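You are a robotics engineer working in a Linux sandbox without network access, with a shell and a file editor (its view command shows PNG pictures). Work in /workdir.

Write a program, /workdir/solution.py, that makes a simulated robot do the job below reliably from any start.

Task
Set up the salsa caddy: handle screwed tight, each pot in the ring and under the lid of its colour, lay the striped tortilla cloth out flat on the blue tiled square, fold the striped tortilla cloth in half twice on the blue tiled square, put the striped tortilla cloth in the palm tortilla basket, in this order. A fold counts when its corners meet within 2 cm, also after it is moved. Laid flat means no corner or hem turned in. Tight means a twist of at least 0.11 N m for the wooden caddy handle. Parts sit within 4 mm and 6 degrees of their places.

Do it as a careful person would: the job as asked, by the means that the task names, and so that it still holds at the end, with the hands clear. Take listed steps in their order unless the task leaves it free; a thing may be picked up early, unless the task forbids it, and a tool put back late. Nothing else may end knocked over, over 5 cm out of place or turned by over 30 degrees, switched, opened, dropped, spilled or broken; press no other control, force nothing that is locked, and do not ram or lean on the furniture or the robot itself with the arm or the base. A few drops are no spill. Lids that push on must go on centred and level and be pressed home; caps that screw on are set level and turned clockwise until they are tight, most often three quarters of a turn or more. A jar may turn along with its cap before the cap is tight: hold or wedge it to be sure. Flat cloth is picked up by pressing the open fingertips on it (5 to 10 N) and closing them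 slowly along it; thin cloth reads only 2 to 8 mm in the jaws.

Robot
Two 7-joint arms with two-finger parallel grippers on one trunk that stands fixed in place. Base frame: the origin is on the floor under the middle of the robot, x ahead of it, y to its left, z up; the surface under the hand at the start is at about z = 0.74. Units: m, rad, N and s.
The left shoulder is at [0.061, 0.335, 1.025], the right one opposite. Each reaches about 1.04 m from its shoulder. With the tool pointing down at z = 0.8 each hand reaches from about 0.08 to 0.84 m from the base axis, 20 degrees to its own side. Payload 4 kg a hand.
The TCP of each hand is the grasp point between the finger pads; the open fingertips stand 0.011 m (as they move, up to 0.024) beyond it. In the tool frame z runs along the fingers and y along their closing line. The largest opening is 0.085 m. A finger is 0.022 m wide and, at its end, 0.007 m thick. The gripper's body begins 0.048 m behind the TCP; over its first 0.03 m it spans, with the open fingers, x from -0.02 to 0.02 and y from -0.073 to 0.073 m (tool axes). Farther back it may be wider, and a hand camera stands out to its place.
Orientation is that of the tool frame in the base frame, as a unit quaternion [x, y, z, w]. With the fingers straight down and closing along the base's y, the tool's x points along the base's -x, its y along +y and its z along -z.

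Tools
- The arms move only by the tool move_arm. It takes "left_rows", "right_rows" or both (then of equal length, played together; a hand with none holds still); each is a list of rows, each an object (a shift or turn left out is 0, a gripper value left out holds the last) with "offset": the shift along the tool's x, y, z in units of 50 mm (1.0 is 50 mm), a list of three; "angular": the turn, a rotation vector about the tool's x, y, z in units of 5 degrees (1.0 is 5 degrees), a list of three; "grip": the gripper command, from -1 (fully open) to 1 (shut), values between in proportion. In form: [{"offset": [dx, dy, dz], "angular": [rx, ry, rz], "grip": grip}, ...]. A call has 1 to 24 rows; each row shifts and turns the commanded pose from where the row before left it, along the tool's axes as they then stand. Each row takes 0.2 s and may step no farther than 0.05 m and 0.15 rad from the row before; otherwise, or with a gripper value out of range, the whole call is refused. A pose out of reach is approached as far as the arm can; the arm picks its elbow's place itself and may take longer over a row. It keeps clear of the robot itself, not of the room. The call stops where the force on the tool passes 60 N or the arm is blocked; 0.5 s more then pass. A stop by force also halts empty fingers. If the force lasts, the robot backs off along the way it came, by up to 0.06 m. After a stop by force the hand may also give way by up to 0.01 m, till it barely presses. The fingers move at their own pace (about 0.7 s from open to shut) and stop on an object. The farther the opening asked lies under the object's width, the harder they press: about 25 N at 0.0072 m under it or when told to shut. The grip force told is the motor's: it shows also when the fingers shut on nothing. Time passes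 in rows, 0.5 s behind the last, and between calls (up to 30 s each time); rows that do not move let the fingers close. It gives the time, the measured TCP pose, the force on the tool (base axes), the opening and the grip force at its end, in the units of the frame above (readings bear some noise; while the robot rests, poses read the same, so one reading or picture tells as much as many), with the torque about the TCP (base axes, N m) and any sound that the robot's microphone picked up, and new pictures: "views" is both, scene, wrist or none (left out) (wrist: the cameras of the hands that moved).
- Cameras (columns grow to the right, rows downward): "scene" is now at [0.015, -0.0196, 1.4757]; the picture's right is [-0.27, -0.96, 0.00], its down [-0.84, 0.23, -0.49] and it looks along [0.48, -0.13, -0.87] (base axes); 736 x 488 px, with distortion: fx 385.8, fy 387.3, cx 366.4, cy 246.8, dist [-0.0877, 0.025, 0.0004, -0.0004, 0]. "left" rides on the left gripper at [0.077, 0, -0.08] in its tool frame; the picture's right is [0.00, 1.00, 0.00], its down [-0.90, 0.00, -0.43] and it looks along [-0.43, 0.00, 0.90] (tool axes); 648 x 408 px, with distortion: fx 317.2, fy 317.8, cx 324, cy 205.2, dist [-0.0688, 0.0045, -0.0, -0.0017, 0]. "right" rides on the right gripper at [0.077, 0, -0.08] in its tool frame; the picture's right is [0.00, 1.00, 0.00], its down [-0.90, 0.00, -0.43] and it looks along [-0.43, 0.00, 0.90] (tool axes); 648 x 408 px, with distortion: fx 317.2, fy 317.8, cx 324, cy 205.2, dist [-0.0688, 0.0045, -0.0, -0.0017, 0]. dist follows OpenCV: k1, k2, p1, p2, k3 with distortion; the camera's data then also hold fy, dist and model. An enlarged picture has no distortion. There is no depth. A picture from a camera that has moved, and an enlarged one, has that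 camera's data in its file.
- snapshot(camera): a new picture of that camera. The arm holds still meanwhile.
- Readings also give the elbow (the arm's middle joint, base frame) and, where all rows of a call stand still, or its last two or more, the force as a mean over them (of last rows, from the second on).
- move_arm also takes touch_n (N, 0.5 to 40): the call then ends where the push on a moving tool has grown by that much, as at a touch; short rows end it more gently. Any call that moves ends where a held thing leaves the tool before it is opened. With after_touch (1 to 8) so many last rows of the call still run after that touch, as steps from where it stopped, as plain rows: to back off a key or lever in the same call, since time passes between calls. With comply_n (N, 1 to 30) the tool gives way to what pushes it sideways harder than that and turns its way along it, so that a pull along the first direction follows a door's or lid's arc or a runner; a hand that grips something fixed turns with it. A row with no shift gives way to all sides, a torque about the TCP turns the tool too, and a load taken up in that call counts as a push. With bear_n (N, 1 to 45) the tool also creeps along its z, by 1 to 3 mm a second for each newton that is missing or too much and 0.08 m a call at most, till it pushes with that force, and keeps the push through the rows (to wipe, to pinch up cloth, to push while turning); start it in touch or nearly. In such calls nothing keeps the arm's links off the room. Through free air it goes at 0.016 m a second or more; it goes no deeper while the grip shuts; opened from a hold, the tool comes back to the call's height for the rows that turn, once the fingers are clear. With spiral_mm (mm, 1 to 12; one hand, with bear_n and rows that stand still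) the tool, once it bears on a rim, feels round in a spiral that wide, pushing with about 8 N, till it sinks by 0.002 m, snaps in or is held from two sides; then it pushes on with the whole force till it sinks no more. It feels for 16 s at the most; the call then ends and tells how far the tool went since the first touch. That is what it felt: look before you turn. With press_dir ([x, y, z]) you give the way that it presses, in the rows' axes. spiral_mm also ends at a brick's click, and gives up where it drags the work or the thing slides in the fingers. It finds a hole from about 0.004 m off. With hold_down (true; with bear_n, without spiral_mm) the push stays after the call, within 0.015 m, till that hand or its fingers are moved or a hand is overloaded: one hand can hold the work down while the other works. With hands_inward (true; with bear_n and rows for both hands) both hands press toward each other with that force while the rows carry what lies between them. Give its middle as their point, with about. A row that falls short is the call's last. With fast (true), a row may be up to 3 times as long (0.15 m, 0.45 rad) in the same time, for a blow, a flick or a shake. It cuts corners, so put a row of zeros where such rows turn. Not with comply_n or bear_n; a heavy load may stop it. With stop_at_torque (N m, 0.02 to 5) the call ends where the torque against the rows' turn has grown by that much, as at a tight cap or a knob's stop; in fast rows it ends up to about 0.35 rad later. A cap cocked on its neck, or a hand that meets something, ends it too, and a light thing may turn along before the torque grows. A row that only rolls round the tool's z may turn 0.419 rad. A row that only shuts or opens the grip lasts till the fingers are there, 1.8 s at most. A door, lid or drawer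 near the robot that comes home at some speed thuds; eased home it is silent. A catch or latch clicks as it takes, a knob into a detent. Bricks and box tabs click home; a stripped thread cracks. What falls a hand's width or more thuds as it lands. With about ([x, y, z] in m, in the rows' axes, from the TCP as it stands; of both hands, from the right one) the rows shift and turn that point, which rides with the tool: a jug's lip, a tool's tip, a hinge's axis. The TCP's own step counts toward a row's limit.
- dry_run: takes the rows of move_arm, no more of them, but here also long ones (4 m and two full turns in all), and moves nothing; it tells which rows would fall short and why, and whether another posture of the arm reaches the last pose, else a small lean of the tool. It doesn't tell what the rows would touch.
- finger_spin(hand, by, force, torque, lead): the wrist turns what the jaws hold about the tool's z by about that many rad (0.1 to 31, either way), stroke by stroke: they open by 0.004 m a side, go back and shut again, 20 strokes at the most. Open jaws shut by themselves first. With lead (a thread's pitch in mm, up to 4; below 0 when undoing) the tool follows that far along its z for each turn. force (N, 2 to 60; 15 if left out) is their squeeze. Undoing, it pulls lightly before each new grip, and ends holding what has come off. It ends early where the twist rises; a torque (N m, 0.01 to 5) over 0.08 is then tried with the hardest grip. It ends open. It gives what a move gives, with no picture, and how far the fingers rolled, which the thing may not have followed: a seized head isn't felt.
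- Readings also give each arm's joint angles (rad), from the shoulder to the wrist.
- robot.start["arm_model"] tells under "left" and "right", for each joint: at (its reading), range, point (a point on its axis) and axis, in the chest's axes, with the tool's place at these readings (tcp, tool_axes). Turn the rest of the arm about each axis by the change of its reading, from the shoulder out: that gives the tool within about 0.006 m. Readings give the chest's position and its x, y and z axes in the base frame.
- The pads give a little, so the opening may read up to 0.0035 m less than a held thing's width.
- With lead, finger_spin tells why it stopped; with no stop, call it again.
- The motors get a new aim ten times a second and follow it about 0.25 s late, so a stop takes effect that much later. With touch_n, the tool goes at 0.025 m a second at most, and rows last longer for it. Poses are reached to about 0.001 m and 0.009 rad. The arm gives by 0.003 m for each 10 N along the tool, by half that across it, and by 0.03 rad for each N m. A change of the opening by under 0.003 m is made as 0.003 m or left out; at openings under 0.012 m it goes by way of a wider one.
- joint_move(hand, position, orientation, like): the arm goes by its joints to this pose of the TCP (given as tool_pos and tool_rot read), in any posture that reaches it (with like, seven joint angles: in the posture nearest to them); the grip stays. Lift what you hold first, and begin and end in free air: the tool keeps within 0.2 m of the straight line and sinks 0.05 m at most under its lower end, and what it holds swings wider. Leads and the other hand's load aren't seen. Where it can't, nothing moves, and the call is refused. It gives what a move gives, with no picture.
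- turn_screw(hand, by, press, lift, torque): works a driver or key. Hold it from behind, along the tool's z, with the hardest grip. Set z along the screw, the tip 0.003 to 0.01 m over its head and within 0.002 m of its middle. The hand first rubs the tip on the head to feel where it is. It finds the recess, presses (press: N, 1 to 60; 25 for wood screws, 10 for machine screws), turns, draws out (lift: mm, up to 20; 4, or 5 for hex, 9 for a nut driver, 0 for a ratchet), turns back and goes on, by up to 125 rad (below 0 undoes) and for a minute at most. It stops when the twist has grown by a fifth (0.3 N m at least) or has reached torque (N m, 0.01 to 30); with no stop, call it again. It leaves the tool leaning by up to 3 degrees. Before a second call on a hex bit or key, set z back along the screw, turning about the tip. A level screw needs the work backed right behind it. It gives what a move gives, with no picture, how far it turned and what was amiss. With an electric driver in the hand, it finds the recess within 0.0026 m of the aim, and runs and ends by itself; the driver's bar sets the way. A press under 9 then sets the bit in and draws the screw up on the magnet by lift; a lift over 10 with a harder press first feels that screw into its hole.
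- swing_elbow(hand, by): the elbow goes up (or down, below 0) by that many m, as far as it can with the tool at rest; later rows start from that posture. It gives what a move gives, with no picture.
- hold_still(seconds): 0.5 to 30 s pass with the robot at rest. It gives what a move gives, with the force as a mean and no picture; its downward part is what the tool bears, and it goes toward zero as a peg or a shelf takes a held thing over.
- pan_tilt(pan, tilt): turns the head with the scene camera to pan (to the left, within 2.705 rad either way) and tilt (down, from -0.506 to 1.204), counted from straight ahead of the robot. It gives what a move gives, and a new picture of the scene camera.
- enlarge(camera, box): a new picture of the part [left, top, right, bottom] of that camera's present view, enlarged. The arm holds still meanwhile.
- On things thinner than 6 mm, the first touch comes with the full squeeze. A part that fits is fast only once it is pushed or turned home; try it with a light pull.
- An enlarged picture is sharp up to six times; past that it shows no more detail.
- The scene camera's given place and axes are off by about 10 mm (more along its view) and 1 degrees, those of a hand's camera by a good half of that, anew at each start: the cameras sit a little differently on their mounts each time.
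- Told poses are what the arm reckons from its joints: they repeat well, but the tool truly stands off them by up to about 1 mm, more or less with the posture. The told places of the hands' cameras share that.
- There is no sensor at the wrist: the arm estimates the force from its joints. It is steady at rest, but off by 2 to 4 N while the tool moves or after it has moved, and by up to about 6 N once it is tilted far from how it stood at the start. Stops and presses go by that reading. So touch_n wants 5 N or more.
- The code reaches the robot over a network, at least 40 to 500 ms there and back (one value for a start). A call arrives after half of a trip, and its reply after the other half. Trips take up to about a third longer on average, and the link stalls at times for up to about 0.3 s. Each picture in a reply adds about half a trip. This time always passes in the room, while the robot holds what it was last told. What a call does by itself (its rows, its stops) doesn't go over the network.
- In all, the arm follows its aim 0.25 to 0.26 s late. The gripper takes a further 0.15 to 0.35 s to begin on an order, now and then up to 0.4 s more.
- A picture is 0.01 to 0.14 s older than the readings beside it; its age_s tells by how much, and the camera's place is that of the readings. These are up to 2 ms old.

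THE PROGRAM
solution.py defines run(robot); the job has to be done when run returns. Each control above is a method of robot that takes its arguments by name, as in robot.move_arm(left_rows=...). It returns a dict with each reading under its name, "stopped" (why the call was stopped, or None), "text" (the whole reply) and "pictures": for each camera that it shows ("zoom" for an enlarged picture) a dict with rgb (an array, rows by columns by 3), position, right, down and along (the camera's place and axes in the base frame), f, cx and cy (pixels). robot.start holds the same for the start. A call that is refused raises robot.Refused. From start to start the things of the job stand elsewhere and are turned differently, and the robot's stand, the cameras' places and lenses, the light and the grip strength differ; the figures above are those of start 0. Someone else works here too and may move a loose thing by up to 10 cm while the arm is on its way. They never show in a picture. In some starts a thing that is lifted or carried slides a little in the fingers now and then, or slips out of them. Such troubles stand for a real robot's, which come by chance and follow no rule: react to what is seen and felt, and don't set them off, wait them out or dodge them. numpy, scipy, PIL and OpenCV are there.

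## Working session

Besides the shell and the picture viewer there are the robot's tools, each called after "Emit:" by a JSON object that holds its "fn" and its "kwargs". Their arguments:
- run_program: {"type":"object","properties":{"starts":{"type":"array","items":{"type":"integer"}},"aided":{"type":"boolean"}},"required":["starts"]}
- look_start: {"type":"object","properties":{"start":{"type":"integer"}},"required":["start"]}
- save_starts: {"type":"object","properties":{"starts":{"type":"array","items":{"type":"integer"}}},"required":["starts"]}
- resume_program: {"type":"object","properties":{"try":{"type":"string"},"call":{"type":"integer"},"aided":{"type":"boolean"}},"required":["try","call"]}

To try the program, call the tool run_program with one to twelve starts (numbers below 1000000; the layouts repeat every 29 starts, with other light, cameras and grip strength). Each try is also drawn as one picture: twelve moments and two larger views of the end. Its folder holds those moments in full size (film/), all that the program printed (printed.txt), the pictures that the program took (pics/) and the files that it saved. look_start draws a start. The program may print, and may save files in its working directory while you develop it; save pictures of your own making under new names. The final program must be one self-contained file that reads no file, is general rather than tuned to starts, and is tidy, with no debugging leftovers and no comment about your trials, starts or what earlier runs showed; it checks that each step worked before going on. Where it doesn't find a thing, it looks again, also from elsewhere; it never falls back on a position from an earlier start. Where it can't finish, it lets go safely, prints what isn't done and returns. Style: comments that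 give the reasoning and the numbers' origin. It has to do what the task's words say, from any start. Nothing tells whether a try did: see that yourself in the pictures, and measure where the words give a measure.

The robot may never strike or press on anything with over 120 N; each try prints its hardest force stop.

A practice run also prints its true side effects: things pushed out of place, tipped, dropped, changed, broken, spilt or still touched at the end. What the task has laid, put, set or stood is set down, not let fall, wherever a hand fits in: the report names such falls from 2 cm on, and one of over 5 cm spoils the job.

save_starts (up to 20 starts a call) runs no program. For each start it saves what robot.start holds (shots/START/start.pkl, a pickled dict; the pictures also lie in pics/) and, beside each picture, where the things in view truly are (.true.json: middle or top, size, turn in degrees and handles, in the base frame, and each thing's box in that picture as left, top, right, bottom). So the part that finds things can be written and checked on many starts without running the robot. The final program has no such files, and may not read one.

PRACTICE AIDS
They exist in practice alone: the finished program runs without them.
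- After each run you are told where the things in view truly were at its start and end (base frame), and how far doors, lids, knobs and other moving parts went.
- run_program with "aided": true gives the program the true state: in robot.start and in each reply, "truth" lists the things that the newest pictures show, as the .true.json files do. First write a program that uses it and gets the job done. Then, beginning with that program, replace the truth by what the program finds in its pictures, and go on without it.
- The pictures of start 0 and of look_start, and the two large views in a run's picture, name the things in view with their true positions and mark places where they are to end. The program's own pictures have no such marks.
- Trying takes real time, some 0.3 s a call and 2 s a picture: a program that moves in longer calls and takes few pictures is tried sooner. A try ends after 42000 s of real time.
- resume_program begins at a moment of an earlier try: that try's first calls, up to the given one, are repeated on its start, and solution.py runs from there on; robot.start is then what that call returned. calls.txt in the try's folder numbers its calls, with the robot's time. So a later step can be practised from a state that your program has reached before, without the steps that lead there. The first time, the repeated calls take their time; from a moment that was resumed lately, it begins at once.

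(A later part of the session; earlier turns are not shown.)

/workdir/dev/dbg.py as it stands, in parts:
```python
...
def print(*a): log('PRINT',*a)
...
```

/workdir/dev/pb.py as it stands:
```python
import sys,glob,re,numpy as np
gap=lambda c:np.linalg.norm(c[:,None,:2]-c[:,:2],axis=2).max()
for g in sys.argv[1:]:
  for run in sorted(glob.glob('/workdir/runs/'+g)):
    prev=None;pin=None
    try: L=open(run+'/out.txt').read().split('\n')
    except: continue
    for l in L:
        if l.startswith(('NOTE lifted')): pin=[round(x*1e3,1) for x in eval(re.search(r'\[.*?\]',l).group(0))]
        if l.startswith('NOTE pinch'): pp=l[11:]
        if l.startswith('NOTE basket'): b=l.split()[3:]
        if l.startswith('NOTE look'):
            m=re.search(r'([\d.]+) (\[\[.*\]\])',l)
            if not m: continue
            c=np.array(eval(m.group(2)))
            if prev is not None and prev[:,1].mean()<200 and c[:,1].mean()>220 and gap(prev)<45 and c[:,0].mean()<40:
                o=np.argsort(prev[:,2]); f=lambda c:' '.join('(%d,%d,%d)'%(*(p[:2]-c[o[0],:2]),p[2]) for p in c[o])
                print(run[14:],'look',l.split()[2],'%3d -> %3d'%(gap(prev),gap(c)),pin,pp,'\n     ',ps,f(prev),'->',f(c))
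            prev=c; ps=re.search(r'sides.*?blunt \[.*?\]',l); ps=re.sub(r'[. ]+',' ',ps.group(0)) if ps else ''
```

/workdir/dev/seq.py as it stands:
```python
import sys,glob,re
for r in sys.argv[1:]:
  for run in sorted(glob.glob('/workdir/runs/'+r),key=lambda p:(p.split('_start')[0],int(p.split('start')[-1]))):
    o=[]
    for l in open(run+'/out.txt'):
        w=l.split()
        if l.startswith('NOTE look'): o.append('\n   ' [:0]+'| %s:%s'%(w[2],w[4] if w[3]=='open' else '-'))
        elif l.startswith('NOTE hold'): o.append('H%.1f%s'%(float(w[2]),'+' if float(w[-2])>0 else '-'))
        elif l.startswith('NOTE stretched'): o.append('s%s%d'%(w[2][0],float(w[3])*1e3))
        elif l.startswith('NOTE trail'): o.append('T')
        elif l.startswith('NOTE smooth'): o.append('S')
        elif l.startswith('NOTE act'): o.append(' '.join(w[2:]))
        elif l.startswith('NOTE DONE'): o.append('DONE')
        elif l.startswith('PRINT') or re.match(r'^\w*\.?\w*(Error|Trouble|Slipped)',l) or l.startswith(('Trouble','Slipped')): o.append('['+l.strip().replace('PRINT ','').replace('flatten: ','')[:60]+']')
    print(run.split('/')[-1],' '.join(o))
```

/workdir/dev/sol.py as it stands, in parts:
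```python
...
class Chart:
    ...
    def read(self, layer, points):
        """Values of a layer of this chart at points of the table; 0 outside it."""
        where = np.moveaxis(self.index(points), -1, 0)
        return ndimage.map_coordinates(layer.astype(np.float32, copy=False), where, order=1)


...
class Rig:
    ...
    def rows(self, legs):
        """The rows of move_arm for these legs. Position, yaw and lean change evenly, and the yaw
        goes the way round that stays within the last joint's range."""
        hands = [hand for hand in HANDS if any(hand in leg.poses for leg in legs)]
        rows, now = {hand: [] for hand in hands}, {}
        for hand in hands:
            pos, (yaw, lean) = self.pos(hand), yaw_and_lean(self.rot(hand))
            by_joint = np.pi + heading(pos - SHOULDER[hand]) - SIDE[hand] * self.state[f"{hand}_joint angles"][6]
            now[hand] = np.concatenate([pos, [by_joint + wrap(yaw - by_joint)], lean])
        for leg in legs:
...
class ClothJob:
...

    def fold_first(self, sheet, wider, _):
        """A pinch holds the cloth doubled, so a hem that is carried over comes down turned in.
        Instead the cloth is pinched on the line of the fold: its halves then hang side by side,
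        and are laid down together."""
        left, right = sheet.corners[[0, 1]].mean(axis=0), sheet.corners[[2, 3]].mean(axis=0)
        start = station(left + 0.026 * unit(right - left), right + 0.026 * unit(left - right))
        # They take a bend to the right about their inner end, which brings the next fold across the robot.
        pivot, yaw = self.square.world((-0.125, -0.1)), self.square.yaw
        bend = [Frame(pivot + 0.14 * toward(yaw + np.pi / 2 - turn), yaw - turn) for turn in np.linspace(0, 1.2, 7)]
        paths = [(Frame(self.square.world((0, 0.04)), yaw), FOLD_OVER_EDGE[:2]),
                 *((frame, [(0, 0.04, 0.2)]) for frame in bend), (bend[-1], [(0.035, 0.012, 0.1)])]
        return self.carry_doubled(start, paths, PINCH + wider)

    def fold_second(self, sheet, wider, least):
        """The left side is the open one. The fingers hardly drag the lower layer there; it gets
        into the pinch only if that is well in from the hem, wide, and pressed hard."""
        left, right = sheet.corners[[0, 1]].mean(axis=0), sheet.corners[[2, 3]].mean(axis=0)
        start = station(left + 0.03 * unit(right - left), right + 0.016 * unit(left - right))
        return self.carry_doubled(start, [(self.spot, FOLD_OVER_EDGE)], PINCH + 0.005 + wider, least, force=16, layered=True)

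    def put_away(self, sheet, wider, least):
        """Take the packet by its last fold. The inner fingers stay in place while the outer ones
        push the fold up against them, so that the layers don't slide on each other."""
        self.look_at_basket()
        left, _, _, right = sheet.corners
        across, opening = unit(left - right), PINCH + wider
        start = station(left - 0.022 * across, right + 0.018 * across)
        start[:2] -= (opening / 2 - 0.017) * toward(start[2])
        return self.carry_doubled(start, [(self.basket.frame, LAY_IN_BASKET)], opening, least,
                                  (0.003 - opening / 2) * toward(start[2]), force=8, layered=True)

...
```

```bash
cd /workdir/dev; python3 seq.py '105*' | sed 's/ s[TF][0-9]*//g; s/cloth: the corners do not meet after a fold/BAD/g; s/cloth: the cloth is not seen folded in the basket/BADB/g; s/fold_first/F1/g; s/fold_second/F2/g; s/put_away/PA/g; s/ | /|/g' | cut -c1-900
```

```text
105_start208 CADDY@656|1:0.03|2:0.24 H0.5-|3:0.42 H1.2+|4:0.66 H1.2-|5:0.90 S1:46|6:0.90 S3:31|7:0.92 S0:19|8:0.94 S2:17|9:0.94 S4:14|10:0.95 H1.5+|11:0.91 S2:38|12:0.94 S0:25|13:0.93 S4:14|14:0.98 F1|15:0.53 [BAD]|16:0.52 H1.5-|17:0.49 H1.2+ [a pinch got no cloth]|18:0.49 H0.9-|19:0.45 H0.9+|20:0.51 H1.2-|21:0.56 H1.3-|22:0.60 H1.3-|23:0.60 H1.2-|24:0.59 H1.5-|25:0.61 H1.3+|26:0.90 S0:39|27:0.93 S1:31|28:0.97 I1:10|29:0.05|30:0.32 H0.5+|31:0.52 H1.1-|32:0.77 H1.3+ [TimeoutError] END 343
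105_start209 [place: the red lid did not go into its seat] [place: the red lid did not go into its seat] CADDY@729|1:-|2:0.29 H0.4+ [a pinch got no cloth]|3:0.27 H0.4-|4:0.85 S2:56x S1:34|5:0.85 S2:56x S3:26|6:0.96 S0:24|7:0.96 S2:18|8:0.98 F1|9:0.50 F2|10:0.28 [BAD]|11:0.28 H0.5+|12:0.27 H0.5- [a pinch got no cloth]|13:0.29 H0.5+|14:0.34 H0.5+|15:0.34 H0.8-|16:0.35 H1.0+|17:0.63 H1.1-|18:0.92 S3:27|19:0.95 S0:16|20:0.96 S2:17|21:0.97 F1|22:0.50 F2|23:0.25 PA|24:0.26 [BADB]|25:0.07|26:0.32 H0.6-|27:0.53 H1.1+|28:0.79 S2:64|29:0.82 S3:39x S1:27x S0:16|30:0.84 S3:41x S1:20|31:0.86 S3:38|32:0.88 S4:14|33:0.90 H1.4+ H1.1+|34:0.88 S2:62x S0:23|35:0.91 S2:40|36:0.91 S1:14|37:0.91 S4:14|38:0.89 H1.4+ [TimeoutError] END 367
105_start210 CADDY@667|1:-|2:0.27 H0.6-|3:0.32 H0.6+|4:0.69 H0.9-|5:0.80 S1:74|6:0.82 S3:39|7:0.82 S0:15|8:0.83 S4:14|9:0.79 H1.5-|10:0.82 S2:69|11:0.91 S3:23|12:0.95 S0:18|13:0.97 S4:14|14:0.98 F1|15:0.50 F2|16:0.26 PA|17:0.26 DONE END 8
105_start211 CADDY@657|1:0.05|2:0.27 H0.3-|3:0.43 H1.0-|4:0.92 S0:27|5:0.96 S2:15|6:0.96 F1|7:0.50 F2|8:0.27 [BAD]|9:0.27 H1.0+|10:0.26 H0.7- H0.3+ [a pinch got no cloth]|11:0.26 H0.5+|12:0.62 H0.8-|13:0.73 H1.5+|14:0.95 H1.5+|15:0.98 F1|16:0.50 F2|17:0.26 [BAD]|18:0.26 H1.0-|19:0.49 H1.6+|20:0.53 H1.2+|21:0.57 H1.2+|22:0.95 S0:30|23:0.95 S1:30|24:0.96 I1:17 [TimeoutError] END 416
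105_start212 CADDY@527|1:0.03|2:0.25 H0.3+|3:0.38 H1.0-|4:0.68 H1.5+|5:0.95 S2:20|6:0.97 I3:10|7:0.93 S3:17x S1:16|8:0.96 F1|9:0.50 F2|10:0.27 [BAD]|11:0.27 H0.7-|12:0.50 H1.2+|13:0.45 H1.4- [a pinch got no cloth]|14:0.44 H1.3+|15:0.50 H1.7-|16:0.45 H1.5+|17:0.78 S1:68|18:0.87 S0:38|19:0.89 S2:33|20:0.94 S3:16|21:0.96 I1:9 [cloth: stopped in row 6 (right hand): the arm was blocked; t]|22:0.36 H1.2-|23:0.68 H1.5+|24:0.98 S1:16|25:0.99 F1|26:0.51 F2x|27:0.49 F2|28:0.36 [BAD]|29:0.36 H0.7-|30:0.41 H0.7-|31:0.59 H1.1-|32:0.73 H1.4+|33:0.94 S1:23|34:0.97 S4:14|35:0.99 F1|36:0.50 [TimeoutError] END 248
105_start213 CADDY@656|1:-|2:0.35 H0.6-|3:0.78 H0.8+|4:0.72 H1.4-|5:0.96 S0:25|6:0.98 S2:14x F1|7:0.50 F2|8:0.26 [BAD]|9:0.26 H0.6+|10:0.22 H0.4-|11:0.29 H0.6+|12:0.48 H1.2+|13:0.55 H1.0-|14:0.89 H1.4+|15:0.94 S0:28x S1:15|16:0.97 S4:14|17:0.99 F1|18:0.51 F2|19:0.26 [BAD]|20:0.26 H0.2-|21:0.61 H0.6+|22:0.86 H1.1+|23:0.97 I2:9|24:0.88 S2:37x S1:31|25:0.97 S0:29|26:0.97 S4:14|27:0.99 S3:20|28:0.98 F1|29:0.50 F2|30:0.26 [BAD]|31:0.26 H1.0+|32:0.24 H0.7+ H0.4- [TimeoutError] END 153
105_start214 CADDY@554|1:-|2:0.29 H0.7-|3:0.68 H1.4-|4:0.76 H1.5+|5:0.79 S1:74|6:0.91 S2:30|7:0.96 S4:14|8:0.98 F1|9:0.50 F2|10:0.26 PA|11:0.25 DONE END 9
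105_start227 [place: the green pot was not seen] [place: stopped in row 4 (right hand): the force on the tool ] [place: the red lid is no longer where it was seen] CADDY@769|1:-|2:0.29 H0.4+|3:0.52 H1.3-|4:0.81 S0:58|5:0.86 S3:44|6:0.93 S1:25x S2:24|7:0.95 S1:18|8:0.96 I1:19|9:0.91 H1.5+|10:0.95 S2:22|11:0.98 S0:18x S4:14|12:0.99 I0:9|13:0.92 S0:26x S3:17|14:0.97 S1:16|15:0.98 F1|16:0.50 [BAD]|17:0.50 H1.5-|18:0.99 F1|19:0.51 F2|20:0.28 [BAD]|21:0.28 H1.0+|22:0.34 H0.6-|23:0.38 H0.7-|24:0.40 H1.4+|25:0.95 S0:28x S1:21|26:0.96 I1:9x S2:18|27:0.97 S0:21x F1 [TimeoutError] END 304
105_start230 [place: the white lid is no longer where it was seen] CADDY@623|1:-|2:0.42 H0.4-|3:0.73 H1.1-|4:0.81 S1:70|5:0.83 S0:36|6:0.86 S3:40|7:0.87 S2:22x S4:14|8:0.85 S2:20x H1.5+ [a pinch got no cloth]|9:0.83 S1:65x S3:40|10:0.85 S1:65x S2:43x H1.5+ H1.0+|11:0.99 F1|12:0.50 F2|13:0.26 PA|14:0.29 [BADB]|15:0.09|16:0.32 H0.9-|17:0.49 H1.1+|18:0.66 H1.2- H0.9-|19:0.94 S0:23|20:0.95 S2:17x S1:17|21:0.99 S4:14|22:0.99 H1.5+|23:1.00 F1|24:0.50 F2|25:0.27 [BAD]|26:0.27 H1.1-|27:0.49 H1.5+|28:0.42 H1.4-|29:0.47 H1.5+ [TimeoutError] END 386
105_start231 CADDY@683|1:0.05|2:0.23 H0.2- H0.2+ H0.2+ H0.2+ H0.2+ H0.2- H0.2+ T|3:0.30 H0.6-|4:0.43 H0.8+|5:0.82 S1:69|6:0.84 S3:27|7:0.86 S2:32|8:0.91 S0:27|9:0.95 H1.5+|10:0.99 F1|11:0.51 [BAD]|12:0.51 H1.5-|13:0.99 F1|14:0.52 [BAD]|15:0.52 H1.2-|16:0.53 H1.4-|17:0.90 S0:43|18:0.94 S2:30|19:0.98 I3:10|20:0.14 [there is no room for a hand at the cloth]|21:0.14 [there is no room for a hand at the cloth]|22:0.14 [there is no room for a hand at the cloth]|23:0.14 [there is no room for a hand at the cloth]|24:0.14 [there is no room for a hand at the cloth]|25:0.14 [there is no room for a hand at the cloth]|26:0.14 [there is no room for a hand at the cloth]|27:0.14|28:0.37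 H0.6+|29:0.61 H1.4-|30:0.90 S2:44|31:0.89 S0:30|32:0.92 S4:14|33:0.94 H1.2+|34:0.99 I0:10|35:0.68 H1.6+|36:0.96 I1:13|37:0.30 H0.5- [a pinch got no cloth]|38:0.33 H0.6+ [TimeoutError] END 255
105_start259 CADDY@575|1:-|2:0.29 H0.4+ [the cloth slipped out of the fingers]|3:0.34 H0.3+|4:0.45 H0.9-|5:0.68 H1.5+|6:0.93 S1:35|7:0.94 S0:24|8:0.94 S2:18x S4:14|9:0.97 I1:18 [cloth: stopped in row 6 (right hand): the arm was blocked; t]|10:0.34 H0.7-|11:0.32 H0.5+|12:0.35 H0.9-|13:0.46 H0.6+|14:0.66 H1.1+ [a pinch got no cloth]|15:0.67 H1.1-|16:0.85 S0:51|17:0.91 S2:37x S1:31|18:0.93 S2:31x S3:27x H1.2+ H1.2+|19:0.92 S1:38|20:0.90 S0:26|21:0.94 S2:28x S3:19x H1.2+|22:0.96 I2:10|23:0.87 S2:44x S1:23|24:0.93 S2:22x S3:15x S0:14|25:0.95 H1.4-|26:0.97 I1:12 [cloth: stopped in row 6 (right hand): the arm was blocked; t]|27:0.32 H0.8-|28:0.45 H1.1+|29:0.93 S2:31x S3:28x S1:26|30:0.94 S2:28x S3:27x S0:22|31:0.95 S2:29x S3:24x S4:14|32:0.96 I2:17 [cloth: stopped in row 4 (right hand): the arm was blocked; t]|33:0.11 T [TimeoutError] END 314
105_start260 CADDY@610|1:0.05|2:0.24 H0.2-|3:0.24 H0.4+|4:0.84 S0:69|5:0.80 S1:41|6:0.86 S3:31|7:0.89 S4:14|8:0.85 H1.5+|9:0.84 S1:46|10:0.94 S0:22|11:0.95 S4:14|12:0.98 F1|13:0.49 [BAD]|14:0.49 H1.3-|15:0.50 H1.3-|16:0.52 H1.1-|17:0.57 H1.3-|18:0.59 H1.2-|19:0.61 H1.1-|20:0.97 S3:15|21:0.97 S4:14|22:0.98 F1|23:0.49 [BAD]|24:0.49 H1.4-|25:0.49 H1.3-|26:0.57 H1.3-|27:0.56 H1.4-|28:0.59 H1.2- [a pinch got no cloth]|29:0.55 H1.5-|30:0.92 S2:44x S0:25|31:0.95 S2:28x S3:19|32:0.96 I0:12 [cloth: stopped in row 5 (left hand): the arm was blocked; th]|33:0.09|34:0.37 H0.4- [TimeoutError] END 296
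```

```bash
cd /workdir/dev; python3 f2.py '105*' | cut -c1-200; python3 pb.py '105*' | cut -c1-220
```

```text
105:209 miss [-3  2] [ 0 -2] o 46 [4. 2.7] [27.3 27.7] [2.0, 2.5] hang [ 3  1 48 46] (-3,-2,1) (53,39,1) (46,26,5) gap 69 [189 171 150 139 ] [ 2 51 4 0 ]
105:209 miss [-2  1] [-3 -1] o 46 [7.3 2.5] [17.5 27.6] [3.5, 2.5] hang [31 37 32 28] (2,1,4) (-1,1,3) (-2,-1,1) gap 5 [148 146 150 142 ] [3 2 5 2 ]
105:210 miss [0 1] [0 0] o 46 [4.8 2.3] [5.7 28.5] [2.3, 2.3] hang [31 34 40 35] (-1,-4,2) (-1,-2,6) (5,0,1) gap 8 [153 147 152 146 ] [3 3 4 4 ]
105:211 miss [4 4] [6 5] o 47 [2.9 2.9] [28.3 28.1] [2.9, 2.3] hang [32 31 52 41] (-1,12,3) (10,16,3) (5,6,1) gap 18 [152 159 155 141 ] [3 8 8 4 ]
105:211 miss [-7  1] [1 2] o 46 [3.2 5.9] [28.2 15.1] [3.2, 2.3] hang [34 33 42 52] (-2,8,4) (3,13,4) (14,3,1) gap 17 [156 156 155 139 ] [ 2 4 11 11 ]
105:212 miss [-1  3] [-7  6] o 46 [3.2 2.5] [10.3 8.8] [3.2, 2.1] hang [34 46 72 34] (5,-8,12) (20,27,1) (1,0,1) gap 39 [150 175 152 143 ] [ 8 21 5 6 ]
105:213 miss [2 6] [ 7 -3] o 46 [5.1 2.9] [20.1 30.7] [3.2, 2.4] hang [31 49 57 54] (11,16,13) (40,-32,5) (24,16,1) gap 56 [155 157 151 140 ] [ 9 15 9 2 ]
105:213 miss [-1  3] [8 0] o 46 [3.5 2.4] [30.6 6.0] [1.9, 1.9] hang [  1 -19  47  49] (-59,34,1) (-32,67,2) (-34,84,9) gap 91 [152 168 156 145 ] [11 21 15 12 ]
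105:213 miss [-9  1] [-4  1] o 46 [2.9 3.5] [31.1 5.2] [1.9, 3.2] hang [26 28 39 49] (0,-6,5) (4,-1,2) (14,4,1) gap 17 [158 150 149 140 ] [6 5 4 4 ]
105:214 miss [-1  1] [1 4] o 46 [2.7 2.4] [27.5 37.3] [2.7, 2.4] hang [28 30 37 31] (1,-3,7) (1,-1,9) (6,3,1) gap 10 [154 147 152 144 ] [3 3 6 3 ]
105:227 miss [2 2] [ 2 -1] o 46 [3.7 5.1] [10.1 8.7] [3.7, 2.4] hang [32 28 34 35] (0,32,1) (4,34,2) (9,10,1) gap 34 [150 173 171 140 ] [ 1 3 26 3 ]
105:230 miss [-6  6] [ 0 -5] o 46 [2.8 2.4] [40.3 40.4] [2.8, 2.4] hang [34 34 47 50] (-3,-1,3) (2,1,3) (10,8,1) gap 15 [152 149 154 143 ] [2 6 7 3 ]
105:230 miss [-5  3] [-1 -1] o 46 [4. 2.4] [13.3 40.8] [2.8, 2.4] hang [29 28 40 50] (-2,-1,4) (3,4,4) (14,4,1) gap 17 [158 149 152 144 ] [3 6 7 4 ]
105_start209 look 24   4 ->  19 [3.2, 3.5] [0.0035, 0.004] [7.3, 8.3] 
      sides [148 146 150 142 ] blunt [3 2 5 2 ] (0,0,1) (2,1,1) (1,2,3) (4,2,4) -> (0,0,6) (2,1,6) (3,3,15) (18,7,8)
105_start210 look 17   7 ->   7 [2.3, 3.2] [0.004, 0.0036] [28.7, 11.8] 
      sides [153 147 152 146 ] blunt [3 3 4 4 ] (0,0,1) (-5,0,1) (-6,-4,2) (-6,-2,6) -> (0,0,6) (-5,-1,6) (-5,-5,7) (-4,0,13)
105_start214 look 11   7 ->   4 [3.1, 2.4] [0.0031, 0.0024] [36.8, 36.6] 
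      sides [154 147 152 144 ] blunt [3 3 6 3 ] (0,0,1) (6,3,1) (1,-3,7) (1,-1,9) -> (0,0,7) (0,1,6) (0,-3,11) (-1,-2,14)
105_start230 look 14  15 -> 100 [2.0, 3.6] [0.0024, 0.004] [5.7, 6.6] 
      sides [152 149 154 143 ] blunt [2 6 7 3 ] (0,0,1) (10,8,1) (-3,-1,3) (2,1,3) -> (0,0,18) (39,87,6) (-1,-5,18) (39,80,7)
```

```bash
cd /workdir/runs; f(){ grep -A$3 "act $2" 105_start$1/out.txt | sed 's/Mz=[^ ]* //g; s/g=[^ ]* //g; s/e=\[[^]]*]//g; s/real=[0-9]*//; s/q7=[^ ]*//g; s/move_arm//' | cut -c1-330; echo; }; f 212 I1:9 12; f 208 I1:10 12; f 213 I2:9 11
```

```text
NOTE act I1:9
NOTE pair [0.5141 0.0782 0.7777 0.15   0.004  0.    ] (0, 0) 0.015
  #559  t=1228.8   l[24] p=[0.4614, 0.1325, 0.856] F=[-1.3, -0.9, 0.6] o=0.0044   r[24] p=[0.5684, 0.0249, 0.8568] F=[-1.8, 2.5, -0.1] o=0.0047    
  #560  t=1230.2   l[4] p=[0.462, 0.1328, 0.7683] F=[-2.1, -0.4, 1.5] o=0.0044   r[4] p=[0.5679, 0.0242, 0.7691] F=[-0.4, 2.5, 1.1] o=0.0047    
  #561  t=1231.5  {'bear_n': 18, 'hold_down': True} r[4] p=[0.57, 0.0251, 0.765] F=[-3.9, -0.6, 16.4] o=0.0047    
  #562  t=1232.9  {'bear_n': 18, 'hold_down': True} r[4] p=[0.5701, 0.0251, 0.765] F=[-4.6, -1.1, 18.2] o=0.0047    
  #563  t=1234.2  {'bear_n': 6} l[4] p=[0.4619, 0.1322, 0.7657] F=[0.3, -1.0, 4.0] o=0.0044    
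  #564  t=1235.6  {'bear_n': 6} l[4] p=[0.4619, 0.1322, 0.7656] F=[0.3, -0.5, 5.9] o=0.0044    
  #565  t=1237.4  {'bear_n': 6} l[6] p=[0.4349, 0.1591, 0.7652] F=[3.6, -5.2, 4.8] o=0.004    
  #566  t=1238.5   l[2] p=[0.4303, 0.1633, 0.7862] F=[-1.3, -0.6, 0.8] o=0.0044   r[2] p=[0.5646, 0.0228, 0.7769] F=[-1.8, 3.4, -1.1] o=0.0047    
  #567  t=1240.7   l[8] p=[0.4325, 0.1613, 0.9238] F=[-0.7, 0.1, -1.1] o=0.0405   r[8] p=[0.5676, 0.0253, 0.9235] F=[-2.5, 1.1, 0.5] o=0.0395    
  #568  t=1241.7   l[2] p=[0.4144, 0.1809, 0.9663] F=[10.8, -13.4, -0.8] o=0.0405   r[2] p=[0.5818, 0.011, 0.9657] F=[-13.8, 13.7, 0.2] o=0.0401    
  #569  t=1243.3   l[19] p=[0.4286, 0.2107, 0.9864] F=[1.1, -7.3, 0.8] o=0.0416   r[19] p=[0.531, -0.0059, 0.9877] F=[-5.2, 8.8, -0.1] o=0.0412   stopped in row 6 (right hand): the arm was blocked; the commanded pose is now the measured one ['stops so far: 1']

NOTE act I1:10
NOTE pair [0.5559 0.0849 0.7287 0.15   0.004  0.    ] (0, 0) 0.0053
  #662  t=1778.1   l[24] p=[0.5048, 0.1409, 0.9257] F=[0.8, 0.8, -0.2] o=0.0052   r[24] p=[0.6063, 0.029, 0.9237] F=[1.4, 1.5, -0.1] o=0.0049    
  #663  t=1780.4   l[6] p=[0.5048, 0.1408, 0.7703] F=[1.1, 0.3, -1.0] o=0.0052   r[6] p=[0.6059, 0.0295, 0.7692] F=[0.3, 2.0, 0.4] o=0.0049    
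  #664  t=1782.2  {'bear_n': 18, 'hold_down': True} r[4] p=[0.6074, 0.0304, 0.7652] F=[-1.5, -0.9, 17.9] o=0.0049    
  #665  t=1783.9  {'bear_n': 18, 'hold_down': True} r[4] p=[0.6074, 0.0304, 0.7652] F=[-1.4, -1.1, 18.5] o=0.0049    
  #666  t=1785.7  {'bear_n': 6} l[4] p=[0.5054, 0.14, 0.7663] F=[-2.2, 0.8, 6.4] o=0.0049    
  #667  t=1787.4  {'bear_n': 6} l[4] p=[0.5055, 0.1399, 0.7663] F=[-1.8, 0.6, 4.7] o=0.0049    
  #668  t=1790.8  {'bear_n': 6} l[12] p=[0.4837, 0.1664, 0.7679] F=[3.3, -4.5, 3.6] o=0.0049    
  #669  t=1792.1   l[2] p=[0.4779, 0.1713, 0.7854] F=[1.7, -2.1, 0.3] o=0.0052   r[2] p=[0.6023, 0.0285, 0.776] F=[-0.5, 3.1, 0.0] o=0.0049    
  #670  t=1794.8   l[8] p=[0.4762, 0.1747, 0.9238] F=[1.9, -2.5, -1.5] o=0.04   r[8] p=[0.6057, 0.0296, 0.924] F=[-1.5, 4.9, -0.7] o=0.0397    
  #671  t=1796.1   l[2] p=[0.4639, 0.1876, 0.9677] F=[19.1, -20.5, -0.7] o=0.04   r[2] p=[0.6139, 0.0243, 0.9642] F=[-16.5, 23.1, 0.3] o=0.0397    
  #672  t=1801.6   l[18] p=[0.4546, 0.3765, 1.0497] F=[-2.1, 0.8, 1.6] o=0.04   r[18] p=[0.4718, -0.4118, 1.0602] F=[3.0, 2.9, 0.8] o=0.0397    

NOTE act I2:9
NOTE pair [ 0.3716 -0.1527 -0.6521  0.15    0.004   0.    ] (0, 0) 0.015
  #625  t=1588.4   l[24] p=[0.4187, -0.0929, 0.8578] F=[-0.8, -0.3, -1.0] o=0.004   r[24] p=[0.3276, -0.2122, 0.8565] F=[0.3, -0.2, -0.2] o=0.0048    
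  #626  t=1590.0   l[4] p=[0.4182, -0.0934, 0.7702] F=[-1.9, 0.1, 0.4] o=0.004   r[4] p=[0.3274, -0.2121, 0.7689] F=[0.7, -0.2, -0.1] o=0.0048    
  #627  t=1591.7  {'bear_n': 18, 'hold_down': True} l[4] p=[0.4194, -0.0947, 0.7654] F=[-2.7, 2.7, 17.7] o=0.0045    
  #628  t=1593.3  {'bear_n': 18, 'hold_down': True} l[4] p=[0.4194, -0.0947, 0.7654] F=[-2.8, 2.7, 17.9] o=0.0045    
  #629  t=1595.0  {'bear_n': 6} r[4] p=[0.327, -0.2117, 0.7654] F=[0.1, -0.2, 8.8] o=0.0048    
  #630  t=1596.6  {'bear_n': 6} r[4] p=[0.327, -0.2117, 0.7654] F=[0.4, 0.0, 5.4] o=0.0048    
  #631  t=1598.8  {'bear_n': 6} r[6] p=[0.3047, -0.2423, 0.7654] F=[5.5, 5.9, 5.4] o=0.0045    
  #632  t=1600.0   l[2] p=[0.4161, -0.0905, 0.7773] F=[-0.2, -0.3, -0.7] o=0.004   r[2] p=[0.298, -0.2482, 0.7869] F=[1.7, 0.8, -1.7] o=0.0048    
  #633  t=1603.2   l[8] p=[0.4169, -0.0931, 0.9238] F=[0.0, 0.4, 0.5] o=0.04   r[8] p=[0.3009, -0.2443, 0.923] F=[0.7, -0.7, -1.5] o=0.04    
  #634  t=1604.5   l[2] p=[0.437, -0.0652, 0.9638] F=[0.0, -1.3, -1.0] o=0.04   r[2] p=[0.2799, -0.2726, 0.9643] F=[1.5, 1.1, -1.3] o=0.04    
```

```bash
cd /workdir/dev; cat > pk.py <<'E'
"""put-away: corners before, after pinch, hanging, after (packet order bottom..top)"""
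import sys,glob,re,numpy as np
gap=lambda c:np.linalg.norm(c[:,None,:2]-c[:,:2],axis=2).max()
for g in sys.argv[1:]:
  for run in sorted(glob.glob('/workdir/runs/'+g)):
    prev=None;pk=[];b=[]
    for l in open(run+'/out.txt').read().split('\n'):
        if l.startswith('NOTE lifted'): pin=[round(x*1e3,1) for x in eval(re.search(r'\[.*?\]',l).group(0))]
        if l.startswith('NOTE pinch'): pp=re.sub(r'0\.00(\d)(\d?)',r'\1.\2',l[11:]).replace(',','')
        if l.startswith('PEEK'): pk.append(np.array(eval(l[5:])))
        if 'bear_n' in l: b.append(re.findall(r'F=(\[.*?\])',l))
        if l.startswith('NOTE look'):
            m=re.search(r'([\d.]+) (\[\[.*\]\])',l)
            if not m: continue
            c=np.array(eval(m.group(2)))
            if prev is not None and len(pk)==2 and gap(prev)<45 and c[:,1].mean()>220:
                o=np.argsort(prev[:,2]); f=lambda c:' '.join('(%d,%d,%d)'%tuple(p) for p in c[o])
                print(run[14:].replace('_start',':'),'%d->%d'%(gap(prev),gap(c)),pp,pin,'F',b[-2][0],b[-1][0],'\n    pinch',f(pk[0]-prev),' hang',f(pk[1]-np.r_[pk[1][o[0],:2],0]))
            prev=c;pk=[];b=[]
E
python3 pk.py '07[89]*' '08*' '09*' '10*'
```

```text
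078:132 7->7 [3.6 3.6] [19.8 14.4] [3.2, 3.6] F [-2.6, 1.6, 7.1] [1.5, 0.7, 7.1] 
    pinch (3,3,0) (4,2,0) (3,2,0) (4,3,0)  hang (0,0,59) (-1,-1,62) (-2,-3,61) (-23,-6,70)
079:181 28->4 [2.4 2.4] [17.0 37.9] [2.4, 2.4] F [-1.6, 0.9, 8.6] [1.3, 1.2, 8.5] 
    pinch (7,1,0) (7,0,0) (8,1,0) (7,1,0)  hang (0,0,72) (-20,14,64) (-23,13,62) (-24,11,65)
085:130 17->73 [2. 2.4] [24.7 44.7] [2.0, 2.4] F [-1.3, -0.6, 8.0] [0.4, 0.0, 8.6] 
    pinch (2,-4,0) (2,-4,0) (2,-5,0) (2,-5,-1)  hang (0,0,62) (19,-63,32) (18,-65,30) (-27,-4,65)
092:130 7->9 [2.7 8.2] [44.3 21.2] [2.7, 2.4] F [-1.5, -1.3, 8.4] [0.4, -3.3, 9.7] 
    pinch (-4,-6,0) (-5,-7,0) (-5,-8,0) (-3,-8,0)  hang (0,0,62) (-1,9,62) (-23,1,67) (-26,-1,67)
093:186 10->28 [3.2 4.5] [7.9 10.5] [3.2, 3.8] F [0.7, -0.2, 8.3] [2.5, -0.8, 9.4] 
    pinch (-6,-4,0) (-6,-3,0) (-5,-6,1) (3,-4,1)  hang (0,0,59) (0,-7,56) (-5,-15,58) (-22,-35,71)
093:193 5->9 [4.1 3.6] [8.6 6.7] [3.6, 1.9] F [-0.1, 0.7, 7.8] [3.1, -1.0, 9.3] 
    pinch (-1,-1,0) (-2,-2,0) (2,-2,1) (-2,-3,0)  hang (0,0,61) (-10,-1,60) (-7,2,65) (-8,-5,59)
093:194 18->44 [2.9 1.9] [18.6 15.7] [2.9, 1.9] F [1.4, 0.2, 8.2] [2.7, -1.3, 8.7] 
    pinch (5,1,0) (5,1,-1) (5,1,0) (8,3,-2)  hang (0,0,61) (0,-22,63) (-16,-3,63) (-70,7,108)
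093:197 8->23 [4.8 2.9] [5.6 19.2] [2.9, 2.9] F [-0.9, 1.2, 7.4] [1.9, -3.9, 10.2] 
    pinch (3,-3,0) (3,-2,0) (3,-5,1) (6,-3,-1)  hang (0,0,58) (6,-1,57) (-14,-1,60) (-16,15,81)
103:130 10->72 [2.4 3.1] [13.2 19.7] [2.0, 3.1] F [0.8, -1.8, 7.0] [1.1, 0.2, 8.2] 
    pinch (0,0,0) (0,-1,0) (0,-1,0) (0,0,0)  hang (0,0,57) (-6,-45,33) (-12,-53,38) (-16,3,63)
104:199 10->23 [4. 4.4] [7.5 5.8] [3.2, 3.2] F [-1.0, 0.4, 8.2] [1.4, -1.5, 8.3] 
    pinch (4,2,0) (3,2,0) (3,3,0) (4,2,0)  hang (0,0,57) (-1,-1,57) (-15,-19,56) (-30,-2,81)
104:200 10->32 [3.5 3.2] [40.6 9.5] [3.2, 3.2] F [1.0, 0.1, 7.9] [2.4, -4.1, 8.9] 
    pinch (2,1,0) (2,1,0) (1,-3,0) (6,-1,0)  hang (0,0,62) (21,-3,65) (0,1,65) (-16,16,82)
104:202 7->50 [3.7 2.8] [26.7 26.6] [3.2, 2.8] F [-3.5, 2.4, 7.5] [1.8, -0.2, 7.7] 
    pinch (1,1,0) (1,1,0) (2,2,0) (7,7,-1)  hang (0,0,63) (-5,12,63) (-21,5,67) (-23,8,66)
104:205 11->48 [3.7 4.1] [2.9 2.9] [2.0, 3.7] F [2.3, 2.6, 7.9] [2.2, 1.5, 7.6] 
    pinch (-4,-5,0) (-5,-5,0) (-5,-5,0) (8,0,2)  hang (0,0,43) (8,2,47) (-3,2,43) (-19,25,87)
104:217 9->43 [5.3 4.] [4.4 5.3] [2.0, 3.5] F [2.1, 1.3, 7.5] [1.0, 0.1, 8.3] 
    pinch (0,1,0) (0,1,0) (2,0,-1) (0,0,-1)  hang (0,0,43) (-22,-1,51) (-13,23,78) (-26,8,48)
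104:219 7->62 [8. 2.7] [17.0 30.7] [1.7, 2.3] F [-1.1, 0.5, 9.0] [2.5, -0.5, 8.3] 
    pinch (-1,1,0) (0,0,0) (25,17,-2) (0,1,0)  hang (0,0,51) (-4,10,48) (8,31,107) (-14,6,51)
104:219 15->24 [3.6 6.3] [4.7 7.2] [3.6, 2.7] F [-1.3, 0.6, 7.7] [-0.8, -1.4, 8.4] 
    pinch (-1,-4,0) (-1,-4,0) (-1,-3,0) (2,-5,0)  hang (0,0,60) (-4,-6,61) (-13,-1,60) (-11,1,87)
105:209 4->19 [3.5 4.] [7.3 8.3] [3.2, 3.5] F [-0.7, 1.4, 7.5] [2.6, -1.6, 8.1] 
    pinch (3,2,0) (4,3,0) (4,3,5) (16,7,-1)  hang (0,0,59) (1,1,59) (-21,0,63) (-22,1,85)
105:210 7->7 [4. 3.6] [28.7 11.8] [2.3, 3.2] F [-3.5, 1.4, 7.7] [-2.0, 0.0, 9.6] 
    pinch (-1,-3,0) (-1,-3,0) (-1,-3,0) (-1,-3,1)  hang (0,0,53) (-1,1,47) (-2,-3,51) (-9,7,58)
105:214 7->4 [3.1 2.4] [36.8 36.6] [3.1, 2.4] F [-2.1, 1.1, 8.7] [1.9, 0.3, 9.1] 
    pinch (4,2,0) (5,2,0) (5,2,0) (5,2,-1)  hang (0,0,57) (1,2,57) (-10,-2,60) (-15,0,62)
105:230 15->100 [2.4 4.] [5.7 6.6] [2.0, 3.6] F [0.1, 2.4, 8.0] [3.7, 2.4, 7.5] 
    pinch (0,0,0) (-1,0,0) (0,1,2) (4,1,0)  hang (0,0,31) (-40,96,61) (-7,-11,35) (-55,100,68)
```

```bash
cd /workdir/dev; cat pz.py; sed -n '/def fold_second/,/def put_away/p' src_102/60_cloth.py; sed -n '/def carry_doubled/,/def fold_first/p' src_102/60_cloth.py;  grep -n -A14 "def arch\|def gather" src_102/55_grip.py; python3 f1.py '104*' '105*' | cut -c1-220
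```

```text
"""pz.py run,.. : the two peeks of the last put-away"""
import sys,glob,re,cv2,numpy as np
from common import montage
ims=[];L=[]
for r in sys.argv[1:]:
    run=glob.glob('/workdir/runs/'+r.replace(':','_start'))[0]
    ps=sorted(glob.glob(run+'/pics/*_left.png'),key=lambda p:int(p.split('/')[-1].split('_')[0]))
    T=open(run+'/out.txt').read().split('\n'); snaps=[i for i,l in enumerate(T) if 'snapshot left' in l]
    pk=[k for k,i in enumerate(snaps) if T[i+1].startswith('PEEK') and np.array(eval(T[i+1][5:]))[:,1].mean()>250]
    if not pk: continue
    k=pk[-1]-len(snaps)
    for p in (ps[k-1],ps[k]):
        im=cv2.imread(p)[90:330,204:444]; ims.append(cv2.resize(np.clip(im.astype(float)**.8*3.2,0,255).astype('uint8'),(400,400),interpolation=cv2.INTER_CUBIC)); L.append(r)
montage(ims,'../view/a.png',4,400,L)
    def fold_second(self, sheet, wider):
        """The left side is the open one. The farther apart the hands are, the less the layers turn
        on each other if that pinch takes more of one than of the other."""
        left, right = sheet.corners[[0, 1]].mean(axis=0), sheet.corners[[2, 3]].mean(axis=0)
        start = station(left + 0.016 * unit(right - left), right + 0.016 * unit(left - right))
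        return self.carry_doubled(start, [(self.spot, FOLD_OVER_EDGE)], ARCH + wider)

    def put_away(self, sheet, wider):
    def carry_doubled(self, start, paths, opening, shift=(0, 0)):
        """Pinch the cloth at a station, let it hang from there, and lay it down along the paths,
        each of which comes with its frame. Returns whether both pinches got it."""
        route = [place for frame, path in paths for place in stations(frame, start[3] - 0.001, path)]
        pair = Pair(self.rig, self.blocks, [start, route[0], altered(route[-1], height=0.05)])
        pair.come_down(opening)
        if not pair.pinch(start + [*shift, 0, 0, 0, 0], arch=opening >= ARCH):
            pair.smooth_out(start, opening + 0.01)
            return False
        peek(self.rig)
        pair.lift(route[0][4], route[0])
        peek(self.rig)
        pair.glide(route[1:], 0.1)
        check_hold(self.rig, HANDS)
        pair.let_go(0.022)
        return True

    def fold_first(self, sheet, wider):
sides [295. 294. 292. 297.] diag 416 417 shear   1 104:199 dir  21 along  -1  -0 across  -2   1
sides [293. 284. 293. 295.] diag 412 412 shear   0 104:199 dir  20 along  -1   7 across  -1  -2
sides [293. 296. 294. 290.] diag 411 419 shear   5 104:200 dir  22 along   9  10 across  -3 -12
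sides [293. 295. 282. 294.] diag 416 408 shear  -6 104:200 dir  22 along   1   3 across   0  -3
sides [292. 294. 291. 293.] diag 412 415 shear   2 104:201 dir  21 along   0  -0 across   0  -2
sides [290. 291. 291. 292.] diag 413 410 shear  -2 104:202 dir  22 along  -4  -4 across  -1   1
sides [278. 282. 292. 296.] diag 410 401 shear  -6 104:203 dir  21 along   2   8 across   4  -0
sides [291. 296. 293. 288.] diag 413 413 shear   0 104:204 dir  21 along   2   2 across   1   2
sides [295. 296. 294. 297.] diag 417 419 shear   1 104:205 dir  25 along  -4  -1 across  -3  27
sides [296. 291. 292. 296.] diag 412 419 shear   6 104:205 dir  21 along   3   8 across  -1   1
sides [296. 297. 281. 285.] diag 419 401 shear -13 104:206 dir  22 along  -1  -1 across  -3  -4
sides [294. 294. 293. 298.] diag 417 417 shear  -0 104:207 dir  21 along  -2  -1 across   0   1
sides [293. 285. 292. 293.] diag 410 412 shear   1 104:207 dir  23 along   1   5 across  -1   5
sides [293. 294. 286. 294.] diag 412 414 shear   2 104:207 dir  23 along  13  12 across   2 -16
sides [279. 293. 290. 285.] diag 392 419 shear  19 104:217 dir  21 along   7   8 across   2  -2
sides [293. 290. 291. 295.] diag 417 410 shear  -4 104:219 dir  19 along  -7  -1 across  -1  -1
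sides [286. 294. 290. 294.] diag 412 411 shear  -1 104:219 dir  21 along  -1   3 across   3  -1
sides [292. 296. 294. 287.] diag 409 418 shear   6 104:219 dir  21 along   9   8 across   1  -1
sides [291. 291. 296. 286.] diag 419 404 shear -11 105:208 dir  20 along   4  11 across  33  -3
sides [289. 296. 294. 296.] diag 414 417 shear   2 105:209 dir  18 along  -3   0 across  -2   2
sides [288. 293. 294. 294.] diag 414 412 shear  -2 105:209 dir  21 along   2   3 across   1  -1
sides [296. 295. 291. 290.] diag 415 414 shear  -1 105:210 dir  21 along   0   0 across  -1   0
sides [283. 291. 294. 295.] diag 406 417 shear   7 105:211 dir  22 along   4   6 across  -4  -5
sides [291. 287. 295. 288.] diag 410 411 shear   0 105:211 dir  20 along  -7   1 across  -1  -2
sides [291. 298. 290. 281.] diag 412 409 shear  -2 105:212 dir  21 along  -1  -7 across  -3  -6
sides [290. 296. 291. 292.] diag 409 417 shear   5 105:212 dir  21 along   2   4 across  -0   0
sides [287. 292. 293. 292.] diag 411 412 shear   1 105:212 dir  18 along  -3   3 across  16   3
sides [290. 292. 283. 291.] diag 404 413 shear   6 105:213 dir  22 along   2   7 across  -6   3
sides [296. 291. 290. 293.] diag 415 412 shear  -2 105:213 dir  21 along  -1   8 across  -3  -0
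sides [295. 290. 288. 295.] diag 417 409 shear  -5 105:213 dir  21 along  -9  -4 across  -1  -1
sides [295. 294. 290. 296.] diag 417 414 shear  -2 105:214 dir  21 along  -1   1 across  -1  -4
sides [290. 297. 297. 290.] diag 415 415 shear   0 105:227 dir  22 along   4   5 across  -0  -6
sides [286. 297. 291. 290.] diag 409 414 shear   3 105:227 dir  21 along   2   2 across  -2   1
sides [289. 291. 292. 295.] diag 412 414 shear   2 105:230 dir  20 along  -6   0 across  -6   5
sides [292. 294. 293. 298.] diag 416 416 shear  -0 105:230 dir  19 along  -5  -1 across  -3   1
sides [294. 286. 279. 285.] diag 416 393 shear -16 105:231 dir  18 along -16  -6 across -14  -1
sides [290. 296. 287. 289.] diag 415 407 shear  -6 105:231 dir  19 along -17 -14 across -25   4
sides [295. 288. 292. 295.] diag 409 419 shear   7 105:260 dir  23 along   5  15 across  -1 -10
sides [285. 294. 291. 284.] diag 404 412 shear   6 105:260 dir  25 along  18 -45 across   3 -39
```

```bash
cd /workdir/runs; for r in 07[4-8]_* 08* 09[0-25-9]_* 10[0-3]_*; do echo "$r $(date -r $r/out.txt +%H:%M:%S 2>/dev/null) calls=$(wc -l < $r/calls.txt) own=$(grep -c '^  #' $r/out.txt) $(grep -o 't=[0-9.]* real=[0-9]*' $r/out.txt | sed -n '1p;$p' | tr '\n' ' ')"; done 2>/dev/null; head -5 103_start130/calls.txt | cut -c1-200; grep -n "NOTE look" -B2 105_start214/out.txt | grep -o "#[0-9]* [a-z_]* t=[0-9.]* real=[0-9]*\|#[0-9]* enlarge\|look [0-9]*" | tr '\n' ' '; python3 -c "import mujoco" 
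```

```text
074_start132 05:59:04 calls=131 own=6 t=268.6 real=924 t=269.7 real=926 
075_start130 06:15:58 calls=119 own=6 t=269.6 real=944 t=270.7 real=946 
076_start132 06:21:33 calls=164 own=39 t=268.6 real=2 t=332.7 real=270 
077_start130 06:26:28 calls=154 own=41 t=269.6 real=2 t=336.1 real=264 
078_start132 06:36:43 calls=166 own=41 t=268.6 real=2 t=344.1 real=364 
080_start185 08:38:24 calls=472 own=53 t=1085.0 real=2250 t=1186.2 real=2443 
081_start185 08:49:49 calls=471 own=52 t=1085.0 real=4 t=1229.1 real=569 
082_start185 09:00:06 calls=468 own=49 t=1085.0 real=4 t=1206.6 real=476 
083_start185 09:09:04 calls=464 own=45 t=1085.0 real=5 t=1182.7 real=357 
084_start185 09:28:10 calls=472 own=53 t=1085.0 real=5 t=1226.5 real=618 
085_start130 09:55:00 calls=156 own=43 t=269.6 real=1029 t=358.0 real=1506 
086_start130 10:06:50 calls=168 own=55 t=269.6 real=3 t=383.4 real=625 
087_start130 10:33:05 calls=140 own=44 t=220.0 real=793 t=312.7 real=1167 
088_start130 10:39:31 calls=134 own=38 t=220.1 real=2 t=298.4 real=307 
089_start130 10:40:44 calls=102 own=6 t=220.1 real=2 t=221.9 real=4 
090_start130 11:08:32 calls=173 own=77 t=220.0 real=2 t=496.9 real=1630 
091_start130 11:24:02 calls=161 own=65 t=220.1 real=2 t=379.4 real=857 
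092_start130 11:47:24 calls=170 own=74 t=220.0 real=2 t=391.6 real=1024 
095_start130 14:26:40 calls=149 own=53 t=220.0 real=939 t=334.7 real=1663 
096_start130 14:40:08 calls=144 own=48 t=220.0 real=2 t=329.0 real=770 
097_start130 14:54:32 calls=142 own=46 t=220.0 real=2 t=321.9 real=663 
098_start130 15:13:43 calls=147 own=27 t=269.8 real=251 t=311.9 real=525 
099_start130 15:21:30 calls=152 own=32 t=269.8 real=5 t=318.2 real=353 
100_start130 15:39:02 calls=163 own=67 t=220.0 real=2 t=352.9 real=549 
101_start130 15:48:47 calls=159 own=18 t=309.4 real=379 t=330.2 real=492 
102_start130 15:56:35 calls=169 own=28 t=309.4 real=2 t=364.6 real=373 
103_start130 16:21:18 calls=180 own=84 t=220.2 real=2 t=400.9 real=994 
1 7.1 s joint_move
2 14.6 s joint_move
3 15.8 s pan_tilt
4 17.1 s pan_tilt
5 17.3 s enlarge
#247 enlarge look 1 #263 enlarge look 2 #283 enlarge look 3 #303 enlarge look 4 #323 enlarge look 5 #333 enlarge look 6 #345 enlarge look 7 #356 enlarge look 8 #373 move_arm t=861.5 real=2353 #374 enlarge look 9 #390 move_arm t=909.6 real=2676 #391 enlarge look 10 #409 move_arm t=950.4 real=2935 look 11 
```

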